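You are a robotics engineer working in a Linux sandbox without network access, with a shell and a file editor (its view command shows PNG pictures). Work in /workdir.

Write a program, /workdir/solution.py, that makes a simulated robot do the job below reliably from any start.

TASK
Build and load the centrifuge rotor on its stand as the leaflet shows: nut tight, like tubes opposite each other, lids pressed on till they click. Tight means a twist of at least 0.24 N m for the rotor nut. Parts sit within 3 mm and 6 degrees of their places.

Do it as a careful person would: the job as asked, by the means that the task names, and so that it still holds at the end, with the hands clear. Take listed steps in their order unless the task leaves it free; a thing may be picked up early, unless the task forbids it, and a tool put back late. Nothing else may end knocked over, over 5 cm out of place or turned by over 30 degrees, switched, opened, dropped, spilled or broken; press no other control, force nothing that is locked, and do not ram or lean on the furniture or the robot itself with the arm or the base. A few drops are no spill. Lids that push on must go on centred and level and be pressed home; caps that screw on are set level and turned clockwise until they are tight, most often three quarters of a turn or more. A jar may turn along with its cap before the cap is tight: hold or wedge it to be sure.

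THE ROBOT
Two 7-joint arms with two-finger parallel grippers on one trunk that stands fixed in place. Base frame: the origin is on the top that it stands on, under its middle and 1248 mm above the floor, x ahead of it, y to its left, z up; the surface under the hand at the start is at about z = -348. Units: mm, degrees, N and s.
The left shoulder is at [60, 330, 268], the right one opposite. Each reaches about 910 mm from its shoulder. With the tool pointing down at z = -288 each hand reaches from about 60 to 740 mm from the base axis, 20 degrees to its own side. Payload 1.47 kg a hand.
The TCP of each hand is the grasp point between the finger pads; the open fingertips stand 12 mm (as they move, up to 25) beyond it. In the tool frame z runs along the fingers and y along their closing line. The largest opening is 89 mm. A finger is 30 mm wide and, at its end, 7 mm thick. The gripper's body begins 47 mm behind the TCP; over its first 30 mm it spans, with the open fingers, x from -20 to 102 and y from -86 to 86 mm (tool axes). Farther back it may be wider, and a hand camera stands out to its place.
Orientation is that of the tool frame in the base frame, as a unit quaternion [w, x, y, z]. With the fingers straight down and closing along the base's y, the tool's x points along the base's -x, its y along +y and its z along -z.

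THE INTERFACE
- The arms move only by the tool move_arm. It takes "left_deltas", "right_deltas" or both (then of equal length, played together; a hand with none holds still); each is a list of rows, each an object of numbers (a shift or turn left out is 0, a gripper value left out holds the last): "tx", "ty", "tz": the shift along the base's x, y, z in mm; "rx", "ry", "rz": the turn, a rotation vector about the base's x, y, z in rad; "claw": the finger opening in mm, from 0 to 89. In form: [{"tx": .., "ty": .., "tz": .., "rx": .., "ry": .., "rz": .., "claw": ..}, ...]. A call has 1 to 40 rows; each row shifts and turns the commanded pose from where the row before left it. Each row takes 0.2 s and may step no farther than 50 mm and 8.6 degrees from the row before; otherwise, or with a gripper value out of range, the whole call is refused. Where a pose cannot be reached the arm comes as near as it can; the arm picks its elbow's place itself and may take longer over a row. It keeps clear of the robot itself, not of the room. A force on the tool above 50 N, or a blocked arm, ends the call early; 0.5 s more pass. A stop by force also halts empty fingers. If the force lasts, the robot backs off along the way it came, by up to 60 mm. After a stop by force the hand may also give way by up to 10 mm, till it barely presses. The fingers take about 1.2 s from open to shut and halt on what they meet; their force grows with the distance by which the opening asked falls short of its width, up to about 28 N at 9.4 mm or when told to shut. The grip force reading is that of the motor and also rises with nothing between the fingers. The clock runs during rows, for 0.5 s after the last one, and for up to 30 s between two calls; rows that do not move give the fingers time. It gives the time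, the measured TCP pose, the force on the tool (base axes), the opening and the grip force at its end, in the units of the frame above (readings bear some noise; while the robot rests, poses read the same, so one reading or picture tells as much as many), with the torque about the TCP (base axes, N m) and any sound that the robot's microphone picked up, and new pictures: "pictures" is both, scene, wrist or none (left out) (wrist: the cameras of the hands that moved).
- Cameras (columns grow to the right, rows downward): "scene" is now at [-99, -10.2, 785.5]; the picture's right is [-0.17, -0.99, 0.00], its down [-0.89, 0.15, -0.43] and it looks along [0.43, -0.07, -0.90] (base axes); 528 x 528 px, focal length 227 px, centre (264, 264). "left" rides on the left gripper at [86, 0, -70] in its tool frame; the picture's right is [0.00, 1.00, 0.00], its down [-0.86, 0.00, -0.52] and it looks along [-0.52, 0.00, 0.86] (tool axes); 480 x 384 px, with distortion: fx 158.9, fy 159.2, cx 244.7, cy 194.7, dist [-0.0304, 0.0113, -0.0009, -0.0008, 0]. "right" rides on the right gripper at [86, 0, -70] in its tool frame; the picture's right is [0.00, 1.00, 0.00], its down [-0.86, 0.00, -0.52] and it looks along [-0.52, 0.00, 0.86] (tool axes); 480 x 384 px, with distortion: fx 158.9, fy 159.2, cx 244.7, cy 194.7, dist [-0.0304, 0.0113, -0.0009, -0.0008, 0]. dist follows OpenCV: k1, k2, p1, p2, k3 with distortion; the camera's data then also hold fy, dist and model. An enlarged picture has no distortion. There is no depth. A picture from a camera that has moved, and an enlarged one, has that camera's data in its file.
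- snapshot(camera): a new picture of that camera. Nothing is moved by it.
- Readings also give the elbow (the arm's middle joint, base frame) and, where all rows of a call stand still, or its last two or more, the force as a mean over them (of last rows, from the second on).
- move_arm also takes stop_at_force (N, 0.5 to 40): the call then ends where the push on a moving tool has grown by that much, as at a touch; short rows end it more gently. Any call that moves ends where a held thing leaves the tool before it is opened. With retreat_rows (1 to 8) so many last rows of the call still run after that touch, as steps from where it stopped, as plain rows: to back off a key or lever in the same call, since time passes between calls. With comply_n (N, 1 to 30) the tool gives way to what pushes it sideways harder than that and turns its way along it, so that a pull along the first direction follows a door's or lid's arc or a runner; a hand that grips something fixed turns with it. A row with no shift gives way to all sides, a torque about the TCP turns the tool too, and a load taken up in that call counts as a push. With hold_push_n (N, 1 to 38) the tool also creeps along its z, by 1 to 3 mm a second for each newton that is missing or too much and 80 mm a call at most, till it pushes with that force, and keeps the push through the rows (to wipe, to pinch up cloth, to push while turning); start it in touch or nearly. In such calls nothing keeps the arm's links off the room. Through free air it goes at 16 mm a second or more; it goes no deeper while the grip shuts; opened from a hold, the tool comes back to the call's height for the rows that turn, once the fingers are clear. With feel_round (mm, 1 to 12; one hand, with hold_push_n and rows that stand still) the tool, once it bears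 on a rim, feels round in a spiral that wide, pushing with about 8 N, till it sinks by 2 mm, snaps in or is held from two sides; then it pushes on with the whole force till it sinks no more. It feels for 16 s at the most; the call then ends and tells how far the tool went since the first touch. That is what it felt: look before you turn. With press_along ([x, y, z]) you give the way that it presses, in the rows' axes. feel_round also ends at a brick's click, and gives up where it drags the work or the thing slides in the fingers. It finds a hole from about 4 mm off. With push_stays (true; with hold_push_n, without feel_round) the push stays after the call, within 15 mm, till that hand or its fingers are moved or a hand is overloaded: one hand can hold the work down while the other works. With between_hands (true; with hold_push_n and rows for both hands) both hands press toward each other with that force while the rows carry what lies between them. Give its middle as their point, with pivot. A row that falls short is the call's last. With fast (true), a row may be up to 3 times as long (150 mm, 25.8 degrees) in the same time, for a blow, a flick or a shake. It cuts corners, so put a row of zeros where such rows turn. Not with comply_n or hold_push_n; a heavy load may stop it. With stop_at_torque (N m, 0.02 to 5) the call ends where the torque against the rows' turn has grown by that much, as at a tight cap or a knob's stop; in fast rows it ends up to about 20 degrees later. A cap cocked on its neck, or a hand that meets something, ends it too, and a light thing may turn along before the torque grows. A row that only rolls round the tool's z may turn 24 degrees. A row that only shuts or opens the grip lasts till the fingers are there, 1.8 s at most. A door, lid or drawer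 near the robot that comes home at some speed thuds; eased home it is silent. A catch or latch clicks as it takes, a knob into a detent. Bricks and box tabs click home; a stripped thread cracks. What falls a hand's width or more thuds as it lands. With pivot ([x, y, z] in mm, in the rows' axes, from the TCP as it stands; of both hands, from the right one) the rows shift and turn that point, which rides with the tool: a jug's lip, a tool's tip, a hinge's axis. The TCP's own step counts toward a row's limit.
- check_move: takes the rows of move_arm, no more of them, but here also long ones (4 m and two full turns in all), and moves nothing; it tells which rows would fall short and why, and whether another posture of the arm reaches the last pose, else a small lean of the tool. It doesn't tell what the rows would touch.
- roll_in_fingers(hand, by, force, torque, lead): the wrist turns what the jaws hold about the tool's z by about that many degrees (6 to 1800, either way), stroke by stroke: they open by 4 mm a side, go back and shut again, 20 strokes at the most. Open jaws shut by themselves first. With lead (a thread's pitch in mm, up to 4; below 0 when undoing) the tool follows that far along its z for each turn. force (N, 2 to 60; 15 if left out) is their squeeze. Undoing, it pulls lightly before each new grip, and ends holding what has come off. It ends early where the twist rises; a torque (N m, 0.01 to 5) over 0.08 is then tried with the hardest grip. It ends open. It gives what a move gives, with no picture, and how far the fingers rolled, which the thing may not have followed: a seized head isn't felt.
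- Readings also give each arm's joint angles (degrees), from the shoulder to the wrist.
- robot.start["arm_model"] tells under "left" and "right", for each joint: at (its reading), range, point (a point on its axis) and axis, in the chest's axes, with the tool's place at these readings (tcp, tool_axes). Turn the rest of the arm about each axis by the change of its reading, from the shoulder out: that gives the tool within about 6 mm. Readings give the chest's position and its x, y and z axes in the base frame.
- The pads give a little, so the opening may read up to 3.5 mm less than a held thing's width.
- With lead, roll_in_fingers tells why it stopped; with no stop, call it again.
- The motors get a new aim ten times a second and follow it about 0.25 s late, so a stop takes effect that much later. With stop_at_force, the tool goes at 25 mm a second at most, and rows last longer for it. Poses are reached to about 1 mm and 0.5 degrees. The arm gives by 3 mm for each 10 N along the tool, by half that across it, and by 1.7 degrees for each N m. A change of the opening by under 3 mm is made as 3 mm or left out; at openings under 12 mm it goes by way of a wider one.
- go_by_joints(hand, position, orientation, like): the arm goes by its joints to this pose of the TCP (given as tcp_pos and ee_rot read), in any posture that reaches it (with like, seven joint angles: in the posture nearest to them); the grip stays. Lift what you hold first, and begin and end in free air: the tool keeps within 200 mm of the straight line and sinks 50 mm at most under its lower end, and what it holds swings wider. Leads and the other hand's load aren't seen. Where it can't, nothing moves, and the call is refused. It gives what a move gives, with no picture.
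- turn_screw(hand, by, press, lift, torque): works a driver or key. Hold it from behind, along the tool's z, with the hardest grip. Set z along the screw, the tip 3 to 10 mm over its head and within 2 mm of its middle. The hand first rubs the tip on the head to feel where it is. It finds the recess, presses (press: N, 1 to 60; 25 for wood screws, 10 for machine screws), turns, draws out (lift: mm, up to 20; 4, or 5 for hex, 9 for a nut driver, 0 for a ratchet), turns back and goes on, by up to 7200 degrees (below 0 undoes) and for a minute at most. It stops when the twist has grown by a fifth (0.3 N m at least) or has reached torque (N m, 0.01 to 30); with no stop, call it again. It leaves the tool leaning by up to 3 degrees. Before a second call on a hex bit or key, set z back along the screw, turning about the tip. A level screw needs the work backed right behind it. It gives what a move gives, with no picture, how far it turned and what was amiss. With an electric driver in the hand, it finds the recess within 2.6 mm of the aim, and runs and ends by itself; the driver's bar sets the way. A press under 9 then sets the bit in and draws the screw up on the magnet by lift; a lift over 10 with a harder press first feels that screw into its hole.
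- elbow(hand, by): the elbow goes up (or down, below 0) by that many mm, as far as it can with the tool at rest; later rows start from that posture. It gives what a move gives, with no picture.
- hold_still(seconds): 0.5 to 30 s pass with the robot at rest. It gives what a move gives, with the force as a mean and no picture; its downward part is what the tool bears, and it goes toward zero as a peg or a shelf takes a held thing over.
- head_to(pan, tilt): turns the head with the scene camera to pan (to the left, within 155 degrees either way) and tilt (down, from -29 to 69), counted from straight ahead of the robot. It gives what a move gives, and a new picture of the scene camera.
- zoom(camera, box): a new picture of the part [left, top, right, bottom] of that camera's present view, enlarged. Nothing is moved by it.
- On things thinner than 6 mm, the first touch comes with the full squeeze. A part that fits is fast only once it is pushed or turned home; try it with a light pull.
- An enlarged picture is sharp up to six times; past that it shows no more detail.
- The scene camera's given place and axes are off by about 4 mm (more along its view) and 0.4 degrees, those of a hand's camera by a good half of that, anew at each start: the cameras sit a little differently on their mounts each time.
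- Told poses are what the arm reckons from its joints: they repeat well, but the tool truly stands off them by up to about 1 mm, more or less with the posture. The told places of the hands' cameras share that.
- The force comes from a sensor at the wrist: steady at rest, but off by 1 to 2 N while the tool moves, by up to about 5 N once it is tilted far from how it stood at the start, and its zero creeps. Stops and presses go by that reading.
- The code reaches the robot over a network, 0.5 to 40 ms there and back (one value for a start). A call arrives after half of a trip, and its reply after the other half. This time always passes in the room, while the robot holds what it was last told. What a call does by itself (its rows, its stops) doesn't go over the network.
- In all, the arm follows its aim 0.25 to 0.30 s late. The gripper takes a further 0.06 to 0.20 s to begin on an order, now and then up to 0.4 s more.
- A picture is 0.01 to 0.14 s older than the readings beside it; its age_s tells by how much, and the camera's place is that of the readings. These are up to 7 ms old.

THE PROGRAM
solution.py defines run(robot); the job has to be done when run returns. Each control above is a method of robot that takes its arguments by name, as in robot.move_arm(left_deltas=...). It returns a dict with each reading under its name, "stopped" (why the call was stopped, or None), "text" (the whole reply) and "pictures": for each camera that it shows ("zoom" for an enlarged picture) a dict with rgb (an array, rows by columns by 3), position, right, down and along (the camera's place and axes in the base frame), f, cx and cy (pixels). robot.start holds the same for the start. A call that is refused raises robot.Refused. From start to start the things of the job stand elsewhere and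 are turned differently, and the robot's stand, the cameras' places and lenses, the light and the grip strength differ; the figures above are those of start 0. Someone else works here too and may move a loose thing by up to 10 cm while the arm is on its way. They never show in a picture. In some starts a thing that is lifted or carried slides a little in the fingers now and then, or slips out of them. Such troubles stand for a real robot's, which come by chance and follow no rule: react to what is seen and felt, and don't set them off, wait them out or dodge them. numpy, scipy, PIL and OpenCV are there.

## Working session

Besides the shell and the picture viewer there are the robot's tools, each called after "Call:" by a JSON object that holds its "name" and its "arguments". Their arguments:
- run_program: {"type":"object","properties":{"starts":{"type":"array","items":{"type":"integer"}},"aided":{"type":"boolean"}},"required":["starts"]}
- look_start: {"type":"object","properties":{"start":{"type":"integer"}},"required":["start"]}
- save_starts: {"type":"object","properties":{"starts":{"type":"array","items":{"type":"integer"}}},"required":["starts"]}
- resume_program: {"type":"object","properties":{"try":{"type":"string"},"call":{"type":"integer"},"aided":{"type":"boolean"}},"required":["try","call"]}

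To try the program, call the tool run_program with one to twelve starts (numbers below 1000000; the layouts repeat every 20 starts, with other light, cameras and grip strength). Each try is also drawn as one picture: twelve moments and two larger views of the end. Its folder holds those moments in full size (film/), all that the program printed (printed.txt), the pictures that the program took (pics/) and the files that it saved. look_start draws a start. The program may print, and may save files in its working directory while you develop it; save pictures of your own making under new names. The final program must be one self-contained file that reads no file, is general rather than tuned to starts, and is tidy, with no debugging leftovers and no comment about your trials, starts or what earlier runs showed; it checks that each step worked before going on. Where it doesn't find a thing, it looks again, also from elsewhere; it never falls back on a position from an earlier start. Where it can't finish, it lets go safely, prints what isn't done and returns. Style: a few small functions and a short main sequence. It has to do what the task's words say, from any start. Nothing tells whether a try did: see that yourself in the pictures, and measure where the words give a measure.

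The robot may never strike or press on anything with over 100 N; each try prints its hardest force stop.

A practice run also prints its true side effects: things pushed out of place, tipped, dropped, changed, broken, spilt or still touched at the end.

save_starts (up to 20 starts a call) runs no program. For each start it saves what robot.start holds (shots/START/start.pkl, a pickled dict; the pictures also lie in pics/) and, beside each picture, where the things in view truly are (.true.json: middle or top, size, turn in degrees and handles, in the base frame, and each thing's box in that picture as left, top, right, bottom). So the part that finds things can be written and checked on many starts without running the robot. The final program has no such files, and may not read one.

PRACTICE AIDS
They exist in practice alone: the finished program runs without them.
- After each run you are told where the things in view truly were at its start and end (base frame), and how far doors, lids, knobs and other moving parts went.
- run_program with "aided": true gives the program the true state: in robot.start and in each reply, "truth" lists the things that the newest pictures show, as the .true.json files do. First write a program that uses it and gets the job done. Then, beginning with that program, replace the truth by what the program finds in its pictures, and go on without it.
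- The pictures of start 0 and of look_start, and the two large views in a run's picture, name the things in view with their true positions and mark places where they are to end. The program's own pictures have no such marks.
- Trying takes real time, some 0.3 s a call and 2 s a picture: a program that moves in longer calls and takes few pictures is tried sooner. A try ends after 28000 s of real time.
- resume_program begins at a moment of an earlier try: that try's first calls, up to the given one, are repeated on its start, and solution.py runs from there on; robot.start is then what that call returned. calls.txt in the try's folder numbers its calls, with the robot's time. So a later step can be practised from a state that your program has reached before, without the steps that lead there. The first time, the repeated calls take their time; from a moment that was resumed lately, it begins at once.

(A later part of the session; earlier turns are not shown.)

```bash
cd /workdir && cat src/d_*.py
```

```text
# ---------------------------------------------------------------- the arms

OPEN = 89
CLEAR_HEIGHT = 138
TRAVEL_HEIGHT = 310
JOINT_WEIGHTS = np.array([1, 1, 1, 1, 0.7, 1, 0.4])


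def finger_reach(opening):
    """How far the fingertips stand beyond the TCP; the fingers swing on links."""
    return np.sqrt(57 ** 2 - (opening / 2 - 7) ** 2) - 32


def hand_spheres(tools, opening):
    """Centres and radii of spheres that cover the hand, for one or more tool poses; the fingertips' are smallest."""
    tip, pad = finger_reach(opening), opening / 2
    half = [(x, pad + 3.5, tip - 4.5, 4.5) for x in (-11, 0, 11)]
    half += [(x, pad + 7, tip - z, 9) for x in (-7, 7) for z in (17, 29, 41)]
    half += [(0, pad + 22, tip - 56, 13), (0, pad + 34, tip - 70, 13), (0, 20, -100, 35)]
    half += [(x, y, -62, 15) for x in (-16, 16) for y in (12, 38)]
    middle = [(90, 0, -82, 22), (55, 0, -105, 14), (-40, 0, -92, 22), (-40, 0, -114, 22)]
    wrist = [(0, 0, -z, 42) for z in (150, 190, 230, 265)]
    spheres = np.array(half + [(x, -y, z, r) for x, y, z, r in half] + middle + wrist)
    return spheres[:, :3] @ np.swapaxes(tools[..., :3, :3], -1, -2) + tools[..., None, :3, 3], spheres[:, 3]


@dataclass
class Room:
    """The bench, the shelf beside it and the robot's own columns."""
    bench: float
    edge: float
    free_side: int
    shelf_top: float
    columns: list

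    @property
    def outward(self):
        return 90 - 90 * self.free_side

    def depth(self, pose):
        """How far in front of the shelf's edge a pose is."""
        return self.free_side * (pose[..., 0, 3] - self.edge)

    def gaps(self, centres, radii, posts=()):
        """Clearance of sphere sets from the shelf and from upright posts (x, y, radius, top)."""
        def from_corner(beside, above):
            return np.hypot(beside.clip(0), above.clip(0)) + np.maximum(beside, above).clip(max=0)
        x, y, z = np.moveaxis(centres, -1, 0)
        found = [from_corner(self.free_side * (x - self.edge), z - self.shelf_top)]
        found += [from_corner(np.hypot(x - px, y - py) - r, z - top) for px, py, r, top in posts]
        return (np.array(found) - radii).min(-1)


class Chain:
    """Kinematics of one arm, for many postures (rows of joint angles in radians) at once."""

    def __init__(self, start, side):
        model = start["arm_model"][side]
        chest = frame(np.array(start["chest axes"]).T, start["chest position"])
        self.zero, self.limits = np.radians(model["at"]), np.radians(model["range"]).T
        self.points = apply(chest, model["point"])
        axes = np.array(model["axis"]) @ chest[:3, :3].T
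        self.axes = axes / np.linalg.norm(axes, axis=1, keepdims=True)
        self.tool = chest @ frame(np.array(model["tool_axes"]).T, model["tcp"])

    def forward(self, joints):
        """Tool poses, and a point and a direction for each joint's axis."""
        pose = np.tile(np.eye(4), (len(joints), 1, 1))
        points, axes = [], []
        for point, axis, change in zip(self.points, self.axes, (joints - self.zero).T):
            points.append(pose[:, :3, :3] @ point + pose[:, :3, 3])
            axes.append(pose[:, :3, :3] @ axis)
            cross, change = np.cross(np.eye(3), axis), change[:, None, None]
            pose[:, :3, :3] @= np.eye(3) + np.sin(change) * cross + (1 - np.cos(change)) * (cross @ cross)
            pose[:, :3, 3] = points[-1] - pose[:, :3, :3] @ point
        return pose @ self.tool, np.stack(points, 1), np.stack(axes, 1)

    def solve(self, poses, joints):
        """Postures near `joints` for the poses, and which of them reach."""
        joints = np.array(joints, float)
        poses = np.broadcast_to(poses, (len(joints), 4, 4))
        todo = np.arange(len(joints))
        for _ in range(30):
            tool, points, axes = self.forward(joints[todo])
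            off = Rotation.from_matrix(poses[todo, :3, :3] @ tool[:, :3, :3].transpose(0, 2, 1))
            miss = np.hstack([poses[todo, :3, 3] - tool[:, :3, 3], 300 * off.as_rotvec()])
            rates = np.concatenate([np.cross(axes, tool[:, None, :3, 3] - points), 300 * axes], 2)
            square = rates.transpose(0, 2, 1) @ rates + 100 * np.eye(6)
            step = (rates @ np.linalg.solve(square, miss[..., None]))[..., 0]
            step /= np.maximum(1, np.abs(step).max(1, keepdims=True) / 0.4)
            joints[todo] = np.clip(joints[todo] + step, self.limits[0] + 0.1, self.limits[1] - 0.1)
            todo = todo[np.abs(miss).max(1) > 1]
            if not len(todo):
                break
        return joints, ~np.isin(np.arange(len(joints)), todo)

    def seeds(self, pose):
        """Elbow-up postures toward the pose, with the forearm rolled by various amounts."""
        first, last = self.axes[0, 2], self.forward(np.zeros((1, 7)))[2][0, 6, 2]
        way = pose[:2, 3] - self.points[0, :2]
        heading = np.arctan2(way[1], way[0])
        roll = np.radians([0, 80, -80, 155, -155])
        seeds = np.tile(np.radians([0., 35, 0, 125, 0, 20, 0]), (len(roll), 1))
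        seeds[:, 0], seeds[:, 4] = heading * np.sign(first), roll
        yaw = np.arctan2(pose[1, 0], pose[0, 0])
        seeds[:, 6] = (np.sign(last) * (yaw - heading) - roll + np.pi) % (2 * np.pi) - np.pi
        return seeds

    def forearm_spheres(self, joints):
        _, points, axes = self.forward(joints)
        wrist, across = points[:, 5], axes[:, 5]
        back = axes[:, 4] * np.sign(((points[:, 3] - wrist) * axes[:, 4]).sum(1))[:, None]
        return np.stack([wrist + a * across + b * back for a, b in FOREARM[:, :2]], 1), FOREARM[:, 2]

    def strain(self, joints):
        """How awkward postures are: near the joints' ends, stretched out or far from the arm's plane."""
        room = np.minimum(joints - self.limits[0], self.limits[1] - joints)
        stretched = (np.radians(50) - joints[:, 3]).clip(0)
        return (60 * (0.35 - room).clip(0) ** 2).sum(1) + 60 * stretched ** 2 + joints[:, 2::2] ** 2 @ [1, 0.25, 0.1]


FOREARM = np.array([(-30, 0, 50), (30, 0, 50), (-25, 60, 48), (25, 60, 48), (0, 130, 55), (0, 200, 55)], float)


class Arm:
    def __init__(self, robot, side):
        self.robot, self.side, self.chain = robot, side, Chain(robot.start, side)
        self.sign = 1 if side == "left" else -1
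        self.room = self.stand = self.held = self.source = None
        self.clicked = False
        self.note(robot.start)
        picture = robot.start["pictures"][side]
        self.mount = inverse(self.pose) @ camera_pose(picture)
        self.lens, self.size = (picture["f"], picture["cx"], picture["cy"]), picture["rgb"].shape[1::-1]
        self.correction = np.eye(4)

    def note(self, reply):
        """Takes in the readings of a reply."""
        w, x, y, z = reply[self.side + "_ee_rot"]
        self.pose = frame(Rotation.from_quat([x, y, z, w]).as_matrix(), reply[self.side + "_tcp_pos"])
        self.joints = np.radians(reply[self.side + "_joint angles"])
        self.opening = reply[self.side + "_width"]
        self.clicked |= "snap" in reply.get("text", "")
        if self.held and ("left the tool" in reply["text"] or self.opening < self.held.shape.width / 2):
            name, self.held = self.held.shape.name, None
            raise Setback(f"the {name} slipped out of the fingers")
        return reply

    def rows(self, rows, **options):
        return self.note(self.robot.move_arm(**{self.side + "_deltas": rows}, **options))

    def move(self, pose, step=35, **options):
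        """Goes straight to the pose. Returns why it stopped short, or None."""
        way = pose[:3, 3] - self.pose[:3, 3]
        spin = Rotation.from_matrix(pose[:3, :3] @ self.pose[:3, :3].T).as_rotvec()
        count = int(max(np.linalg.norm(way) / step, np.linalg.norm(spin) / 0.12)) + 1
        row = dict(zip(("tx", "ty", "tz", "rx", "ry", "rz"), (np.r_[way, spin] / count).tolist()))
        for done in range(0, count, 40):
            if stopped := self.rows([row] * min(40, count - done), **options)["stopped"]:
                return stopped

    def glide(self, pose, **options):
        """Goes straight to the pose through what should be free air."""
        for _ in range(2):
            stopped = self.move(pose, **options)
            if stopped:
                raise Setback(f"the {self.side} hand was stopped: {stopped}")
            if np.linalg.norm(self.pose[:3, 3] - pose[:3, 3]) < 3:
                return
        raise Setback(f"the {self.side} hand doesn't reach {pose[:3, 3].round()}")

    def lower(self, pose, force=6):
        """Goes gently toward the pose till something bears. Returns how far above the pose that is."""
        self.move(pose, step=5, stop_at_force=force)
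        return self.pose[2, 3] - pose[2, 3]

    def claw(self, opening):
        self.rows([{"claw": float(min(opening, OPEN))}, {}])

    def look(self, point, radius):
        """An enlarged picture of what lies within `radius` of the point."""
        box = zoom_box(self.pose @ self.mount, self.lens, self.size, point, radius)
        view = View(self.robot.zoom(camera=self.side, box=box)["pictures"]["zoom"], self.correction)
        view.blockers = [(self.pose, finger_solids(self.opening))]
        return view

    def clearance(self, joints, posts=()):
        """Room between the hand or forearm and the shelf or the posts, for each posture."""
        posts = [*self.room.columns, *posts]
        return np.minimum(self.room.gaps(*hand_spheres(self.chain.forward(joints)[0], OPEN), posts).min(0),
                          self.room.gaps(*self.chain.forearm_spheres(joints), posts).min(0) - 8)

    def postures(self, poses, posts=()):
        """For each pose, several postures and their costs."""
        seeds = np.array([[self.joints, *self.chain.seeds(pose)] for pose in poses])
        joints, reached = self.chain.solve(np.repeat(poses, seeds.shape[1], 0), seeds.reshape(-1, 7))
        gap = self.clearance(joints, posts)
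        cost = self.chain.strain(joints) + ((30 - gap).clip(0) / 8) ** 2
        cost += 0.1 * ((joints - self.joints) ** 2).sum(1)
        return joints.reshape(seeds.shape), np.where(reached & (gap > 0), cost, np.inf).reshape(seeds.shape[:2])

    def reach_costs(self, poses, posts=()):
        return self.postures(poses.reshape(-1, 4, 4), posts)[1].min(1).reshape(poses.shape[:-2])

    def effort(self, starts, ends):
        """Costs of joint moves, which must keep the tool high, about upright and clear of the shelf."""
        joints = (starts + np.linspace(0, 1, 16)[:, None, None] * (ends - starts)).reshape(-1, 7)
        tools, gaps = self.chain.forward(joints)[0].reshape(16, -1, 4, 4), self.clearance(joints).reshape(16, -1)
        upright = tools[..., 2, 2] < (tools[[0, -1], :, 2, 2].max(0) + 0.1).clip(-0.75)
        high = tools[..., 2, 3] > self.room.bench + TRAVEL_HEIGHT - 18
        risk = np.where(upright & high, ((35 - gaps).clip(0) / 10) ** 2, np.inf)
        risk[:, gaps.min(0) < np.minimum(gaps[0], gaps[-1]).clip(max=15) - 2] = np.inf
        return (0.2 + np.abs((ends - starts) * JOINT_WEIGHTS).max(1)) * (1 + risk.mean(0))

    def route(self, goal):
        """Postures that lead to the posture `goal`, if need be by way of the free air over the bench."""
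        stops = np.array([self.joints, goal])
        if self.effort(stops[:1], stops[1:])[0] > 1.3 * (0.2 + np.abs((goal - self.joints) * JOINT_WEIGHTS).max()):
            random = np.random.default_rng(0)
            mixes = self.joints + random.uniform(0, 1, (36, 7)) * (goal - self.joints)
            poses = np.array([at(pointing_down(bearing(pose[:3, 1]) + 90), pose[:3, 3]) for pose in self.chain.forward(mixes)[0]])
            poses[:, 0, 3] += self.room.free_side * (random.uniform(120, 320, 36) - self.room.depth(poses)).clip(0)
            poses[:, 2, 3] = self.room.bench + TRAVEL_HEIGHT + random.uniform(0, 110, 36)
            stops = np.vstack([stops, self.chain.solve(poses, mixes)[0]])
        costs = np.zeros((len(stops), len(stops)))
        i, j = np.triu_indices(len(stops), 1)
        costs[i, j] = self.effort(stops[i], stops[j])
        totals, following = dijkstra(costs, directed=False, indices=1, return_predecessors=True)
        found, here = [], 0
        while here != 1 and np.isfinite(totals[0]):
            start, end = stops[here], stops[here := following[here]]
            found += list(np.linspace(start, end, int(np.abs((end - start) * JOINT_WEIGHTS).max() / 0.6) + 2)[1:])
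        return found

    def ascent(self, pose, joints):
        """Postures from a pose up to travel height, bearing away from the shelf once above the loose parts."""
        (x, y, z), room = pose[:3, 3], self.room
        hanging = z - (pose @ self.held.pose)[2, 3] if self.held else 0
        clear = max(z, room.bench + CLEAR_HEIGHT + max(hanging, 25))
        top = x + room.free_side * max(180 - room.depth(pose), 0), y, max(z, room.bench + TRAVEL_HEIGHT)
        found = [joints]
        for start, end in pairwise(np.array([(x, y, z), (x, y, clear), top])):
            for place in np.linspace(start, end, int(np.linalg.norm(end - start) / 80 + 0.95) + 1)[1:]:
                found.append(self.chain.solve(at(pose, place), found[-1:])[0][0])
        return found

    def follow(self, postures, splits=3):
        """Goes through the postures by the joints, in shorter legs where a leg is refused."""
        for joints in postures:
            pose = self.chain.forward(joints[None])[0][0]
            x, y, z, w = Rotation.from_matrix(pose[:3, :3]).as_quat().tolist()
            try:
                reply = self.robot.go_by_joints(hand=self.side, position=pose[:3, 3].tolist(),
                                                orientation=[w, x, y, z], like=np.degrees(joints).tolist())
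            except self.robot.Refused:
                if not splits:
                    raise
                self.follow([(self.joints + joints) / 2, joints], splits - 1)
                continue
            if self.note(reply)["stopped"]:
                raise Setback(f"the {self.side} arm was stopped on its way: {reply['stopped']}")

    def travel(self, pose, lift=0, posts=()):
        """Goes over everything to `lift` above the pose, in a posture that can go on down to it."""
        end = shift(z=lift) @ pose
        (options,), (costs,) = self.postures([pose], posts)
        for goal in options[np.argsort(costs)][:np.isfinite(costs).sum()]:
            try:
                self.follow(self.ascent(self.pose, self.joints)[1:])
                descent = self.ascent(end, self.chain.solve(end, [goal])[0][0])[::-1]
                route = self.route(descent[0])
                if route:
                    self.follow(route + descent[1:])
                    return self.glide(end)
            except self.robot.Refused:
                continue
        raise Setback(f"the {self.side} arm finds no way to {pose[:3, 3].round()}")

    def easiest(self, poses, dislike=0):
        return poses[np.argmin(self.reach_costs(np.array(poses)) + dislike)]

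    def inspect(self, point, radius, distance, turns, lean=0, beside=(0, 0)):
        """A picture of the point from that far, with the camera at one of the `turns` from the open side."""
        poses = [pointing_down(self.room.outward + yaw, lean) for yaw in turns]
        poses = [at(pose, point - apply(pose @ self.mount, (*beside, distance))) for pose in poses]
        self.travel(self.easiest(poses, 0.2 * np.arange(len(poses))))
        if self.opening < OPEN - 5:
            self.claw(OPEN)
        return self.look(point, radius)

    def release(self, shape):
        """Lets go and draws the fingers back along themselves till they are clear of the part."""
        self.held = None
        self.claw(shape.width + 14)
        self.glide(self.pose @ shift(z=-45), step=15)

    def park(self):
        """Waits high up at its own side of the bench."""
        place = (self.room.edge + 250 * self.room.free_side, 500 * self.sign, self.room.bench + 380)
        if np.linalg.norm(self.pose[:3, 3] - place) > 20:
            self.travel(self.easiest([at(pointing_down(yaw), place) for yaw in range(0, 360, 45)]))
```

```bash
cd /workdir && cat src/e_*.py
```

```text
# ---------------------------------------------------------------- finding things

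SHELF_RISE = 348
LEAFLET = [block((-100, depth), (-225, 225), (0, top)) for depth, top in ((127, 10), (87, 70), (47, 130))]
STAND_VIEWS = ((0, 0, 190), (-85, 0, 210), (85, 0, 210), (40, -18, 200), (-40, 18, 230))


def stand_guesses(view, levels):
    guesses = [spot for level in levels for spot in view.spots(STAND, level)]
    return sorted(guesses, key=lambda spot: -spot.rating)


def find_stand(robot):
    """The stand as the head camera sees it, and the picture in which it was found."""
    pan, tilt = robot.start["head pan, tilt"]
    for aside in (0, 25, -25):
        reply = robot.head_to(pan=pan + aside, tilt=tilt) if aside else robot.start
        picture = reply["pictures"]["scene"]
        scene, tried = View(picture), []
        for guess in stand_guesses(scene, range(-500, 150, 50)):
            pixel = scene.project(guess.middle())
            if len(tried) < 6 and all(np.linalg.norm(pixel - other) > 20 for other in tried):
                tried.append(pixel)
                box = zoom_box(scene.pose, (scene.f, *scene.centre), scene.size, guess.middle(), 190)
                view = View(robot.zoom(camera="scene", box=box)["pictures"]["zoom"])
                for closer in stand_guesses(view, range(-500, 150, 25))[:3]:
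                    pivot = at(view.pose, closer.pose[:3, 3])
                    pose = view.fit(STAND, closer.pose, (10, 10, 90, 0, 0, 0), pivot)
                    stand = view.rated(STAND, view.fit(STAND, pose, (3, 3, 25, 0, 0, 0), pivot))
                    if stand.rating > 0.4:
                        return stand.pose, scene
    raise Defeat("the stand is not to be seen")


def find_room(scene, stand):
    """Finds the shelf's edge: the step from shade to light on the way from the stand to the shelf."""
    x, y, bench = stand[:3, 3]
    free_side = 1 if bench < -SHELF_RISE / 2 else -1
    xs, ys = x - free_side * np.arange(100, 480, 2), y + np.arange(-300, 300, 4)
    strip = np.dstack([*np.meshgrid(xs, ys), np.full((len(ys), len(xs)), bench + SHELF_RISE)])
    light = np.log(sample(scene.tone, scene.project(strip)).mean(2) + 12)
    edge = xs[1 + (light[:, 2:] - light[:, :-2]).clip(-0.06, 0.06).mean(0).argmax()]
    columns = [(60, 330, 55, 330), (60, -330, 55, 330), (0, 0, 45, 900)]
    return Room(bench, edge, free_side, bench + SHELF_RISE + 3, columns)


def refind(arm, shape, pose):
    """Looks from well above for a big part that may have been moved a little."""
    view = arm.inspect(pose[:3, 3] + 50 * Z, 200, 330, (0, 45, -45, 90, -90, 180))
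    spots = [spot for spot in view.spots(shape, pose[2, 3]) if apart(spot.pose, pose) < 150]
    seen = [view.settle(shape, view.fit(shape, spot.pose, (15, 15, 25, 0, 0, 0)) if shape is STAND else spot.pose)
            for spot in spots]
    if not any(part.rating > LIKELY for part in seen):
        raise Setback(f"the {shape.name} is not where it was")
    return aligned(max(seen, key=lambda part: part.rating).pose, pose, shape.symmetry)


def calibrate(arm, stand):
    """Finds the stand as this arm reckons, and how the hand camera really sits, from several sides."""
    stand, views = refind(arm, STAND, stand), []
    for yaw, lean, distance in STAND_VIEWS:
        with suppress(Setback):
            views.append(arm.inspect(stand[:3, 3] + 80 * Z, 65, distance, yaw + np.array([0, 20, -20, 180]), lean))
    places = [view.fit(STAND, stand, (9, 9, 9, 0, 0, 0)) for view in views]
    yaw = max(range(-45, 45, 3), key=lambda a: sum(v.support(STAND, p @ turn(Z, a))[0] for v, p in zip(views, places)))
    matches = []
    for view, place in zip(views, places):
        pose = view.fit(STAND, place @ turn(Z, yaw), (3, 3, 3, 0.4, 0.4, 3))
        points, pixels, normals = view.edges(STAND, pose)
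        offsets, trust = view.offsets(pixels, normals)
        if view.support(STAND, pose)[0] > LIKELY:
            matches.append((view, apply(inverse(pose), points), pixels + offsets[:, None] * normals, normals, trust))
    if len(matches) < 3:
        raise Setback(f"the {arm.side} hand camera doesn't see the stand well")

    def solution(values):
        return twist(values[:6]), shift(*values[6:9]) @ stand @ turn(Z, yaw + values[9])

    def misfit(values):
        correction, pose = solution(values)
        errors = [values / (3, 3, 3, 0.3, 0.3, 0.3, 9, 9, 9, 5)]
        for view, points, pixels, normals, trust in matches:
            view.pose = view.told @ correction
            errors.append(trust * ((view.project(apply(pose, points)) - pixels) * normals).sum(1))
        return np.concatenate(errors)

    rough = least_squares(misfit, np.zeros(10), loss="soft_l1").x
    arm.correction, arm.stand = solution(least_squares(misfit, rough, loss="cauchy").x)


class Workplace:
    """The two arms and what they have seen on the bench."""

    def __init__(self, robot):
        self.arms = [Arm(robot, side) for side in ("left", "right")]
        self.loose, self.built, self.rack, self.tried, self.sites = [], [], [], [], []
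        self.stand, self.scene = find_stand(robot)
        self.room, self.active = find_room(self.scene, self.stand), self.arms[0]
        for arm in self.arms:
            arm.room = self.room

    def take_bearings(self):
        """Calibrates the arms till both agree on where the stand is."""
        for _ in range(6):
            unsure = [arm for arm in self.arms if arm.stand is None or apart(arm.stand, self.stand) > 6]
            if not unsure:
                return
            with suppress(Setback):
                calibrate(self.use(unsure[0]), self.stand)
                self.stand = unsure[0].stand
                vars(self.room).update(vars(find_room(self.scene, self.stand)))
        raise Defeat("the hand cameras don't see the stand well")

    def refind_rotor(self, arm):
        marker = self.built[0] if self.built else Step(STAND)
        pose = arm.stand @ marker.seat
        moved = at(seen := refind(arm, marker.shape, pose), [*seen[:2, 3], pose[2, 3]]) @ inverse(pose)
        for owner in (self, *self.arms):
            owner.stand = moved @ owner.stand

    def use(self, arm):
        for other in self.arms:
            if other is not arm:
                other.park()
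        self.active = arm
        return arm

    def missing(self, shape):
        """How many parts of the shape are not on the rotor yet."""
        return KIT[shape] - sum(step.shape is shape for step in self.built)

    def known(self, *shapes):
        """The likeliest loose parts of the shapes."""
        ranked = sorted(self.loose, key=lambda part: -part.rating)
        return [part for shape in shapes for part in [p for p in ranked if p.shape is shape][:self.missing(shape)]]

    def near(self, part, reach=30):
        return [other for other in self.loose if np.linalg.norm(other.middle() - part.middle()) < reach]

    def forget(self, parts):
        self.loose = [part for part in self.loose if part not in parts]

    def standing_spots(self, view, shape, tilt=0):
        spots = view.spots(shape, self.room.bench + RACK_FLOOR * (shape is SLIM_TUBE), tilt)
        return [spot for spot in spots if apart(spot.pose, self.stand) > 95 and self.room.depth(spot.pose) > 10]

    def weed(self, view):
        view.blockers += self.rotor_blockers()
        self.forget([part for part in self.loose if view.refutes(part, self.loose)])

    def observe(self, view):
        """Brings the list of loose parts up to date with a picture."""
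        self.weed(view)
        spots = [spot for shape in KIT if self.missing(shape) for spot in self.standing_spots(view, shape)]
        kept = [part for part in self.loose if part.tilt()]
        for part in sorted((view.settle(spot.shape, spot.pose) for spot in spots), key=lambda part: -part.rating):
            if part.rating > LIKELY and not any(view.covers(other, part) for other in kept):
                kept.append(part)
                if all(rival.rating < part.rating for rival in self.near(part)):
                    self.forget(self.near(part))
                    self.loose.append(part)
        tubes = [part.pose[:2, 3] for part in self.known(SLIM_TUBE) if not part.tilt()]
        if len(tubes) == 2:
            along_rack = tubes[0] + np.linspace(-0.6, 1.6, 12)[:, None] * (tubes[1] - tubes[0])
            self.rack = [(x, y, 28, self.room.bench + 60) for x, y in along_rack]

    def site(self, depth, side):
        """The point on the bench that lies that far from the shelf's edge and to the left of the stand."""
        return np.array([self.room.edge + self.room.free_side * depth, self.stand[1, 3] + side, self.room.bench])

    def scan(self, site):
        """A wide picture of the bench round a point, taken with the nearer hand."""
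        arm = self.use(self.arms[int(site[1] < self.stand[1, 3])])
        return arm.inspect(site + 50 * Z, 230, 350, arm.sign * np.array([0, 45, -45, 90, -90, 180]), 15, (0, -75))

    def survey(self):
        for sign, depth, side in product((-1, 1), (460, 230), (170, 440)):
            with suppress(Setback):
                self.observe(self.scan(self.site(depth, sign * side)))
        self.sites = [self.stand[:3, 3], *(part.pose[:3, 3] for part in self.known(*KIT))]

    def screen(self, view):
        """Leaves out of a picture what is hidden by the rotor and the known parts."""
        view.blockers += [*self.rotor_blockers(), *((part.pose, part.shape.bulk) for part in self.known(*KIT))]

    def explained(self, view, part):
        return any(view.covers(other, part) for other in self.known(*KIT))

    def suspects(self, view, shape):
        """What may be a part of the shape that isn't known yet, standing or fallen, likeliest first."""
        self.weed(view)
        self.screen(view)
        view.blockers.append((at(turn(Z, self.room.outward), self.site(0, 0)), LEAFLET))
        spots = self.standing_spots(view, shape)
        if shape is not YOKE:
            spots += self.standing_spots(view, shape, 180) + view.lying_spots(shape, self.room.bench)
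        spots = [spot for spot in spots if not self.explained(view, spot)]
        for spot in spots:
            spot.rating = max(view.settle(shape, end, 16).rating for end in spot.ends())
        return sorted((spot for spot in spots if spot.rating > 0.4 * LIKELY), key=lambda spot: -spot.rating)

    def examine(self, suspect):
        """Looks at a suspect from both ends, and notes how it rests if it is really there."""
        arm, shape, views, trials = self.active, suspect.shape, [], []
        for end in (0, 180):
            turns = bearing(suspect.pose[:3, 2]) + end - self.room.outward + np.array([0, 20, -20, 45, -45, 90, -90])
            with suppress(Setback):
                views.append(arm.inspect(suspect.middle(), shape.height / 2 + 50, 300, turns, -10))
                self.screen(views[-1])
        for view, end, (rise, trust) in product(views, suspect.ends(), ((0, 1), (15, 0.8))):
            pose = view.settle(shape, end, 20, rise).pose
            fits = [fit for other in views if not self.explained(other, fit := other.settle(shape, pose, 3))]
            if sum(fit.rating for fit in fits) > LIKELY * len(views):
                best = likeliest(fits)
                trials.append(Part(shape, best.pose, best.rating, trust * sum(fit.evidence for fit in fits)))
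        if trials:
            self.forget(self.near(likeliest(trials)))
            self.loose.append(likeliest(trials))

    def search(self, shape):
        """Looks farther and farther round the hand's place till no part of the shape is unaccounted for."""
        here, examined = np.array([*self.active.pose[:2, 3], self.room.bench]), []
        sites = [self.site(*where) for where in product((130, 300, 470), (-540, -330, -120, 120, 330, 540))]
        for site in [here, *sorted(sites, key=lambda site: np.linalg.norm(site - here))]:
            if len(self.known(shape)) == self.missing(shape):
                break
            with suppress(Setback):
                suspects = self.suspects(self.scan(site), shape)
                for suspect in [s for s in suspects if all(np.linalg.norm(s.pose - o.pose) > 12 for o in examined)][:2]:
                    if len(self.known(shape)) < self.missing(shape):
                        examined.append(suspect)
                        self.examine(suspect)
        if not self.known(shape):
            raise Defeat(f"no {shape.name} is to be seen")

    def rotor_blockers(self, but=None):
        return [(self.stand @ step.seat, step.shape.solids) for step in self.built if step is not but]

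    def furnishings(self):
        """Posts where the rack and the leaning leaflet may be."""
        return self.rack + [(*self.site(slab[3] - 22, side)[:2], 22, self.room.bench + slab[5] + 40)
                            for slab in LEAFLET for side in range(-240, 241, 30)]

    def obstacles(self, but=()):
        """Posts that cover the rotor and the loose parts, but for some."""
        parts = [Part(STAND, self.stand), *(Part(step.shape, self.stand @ step.seat) for step in self.built)]
        return [post for part in parts + self.known(*KIT) if part not in but for post in part.posts()]

    def free_spots(self, near):
        """Roomy places on the bench, between those where parts stood, and how much each is disliked."""
        spots = np.array([0.43 * (a + b) + 0.14 * self.sites[0] for a, b in combinations(self.sites, 2)])
        spots[:, 2] = self.room.bench
        room = self.room.gaps(spots[:, None], 0, self.obstacles() + self.furnishings() + self.room.columns).min(0)
        dislike = ((120 - room).clip(0) / 20) ** 2 + np.linalg.norm(spots - near[:3, 3], axis=1) / 150
        best = np.argsort(dislike)[:16]
        return spots[best], dislike[best]
```

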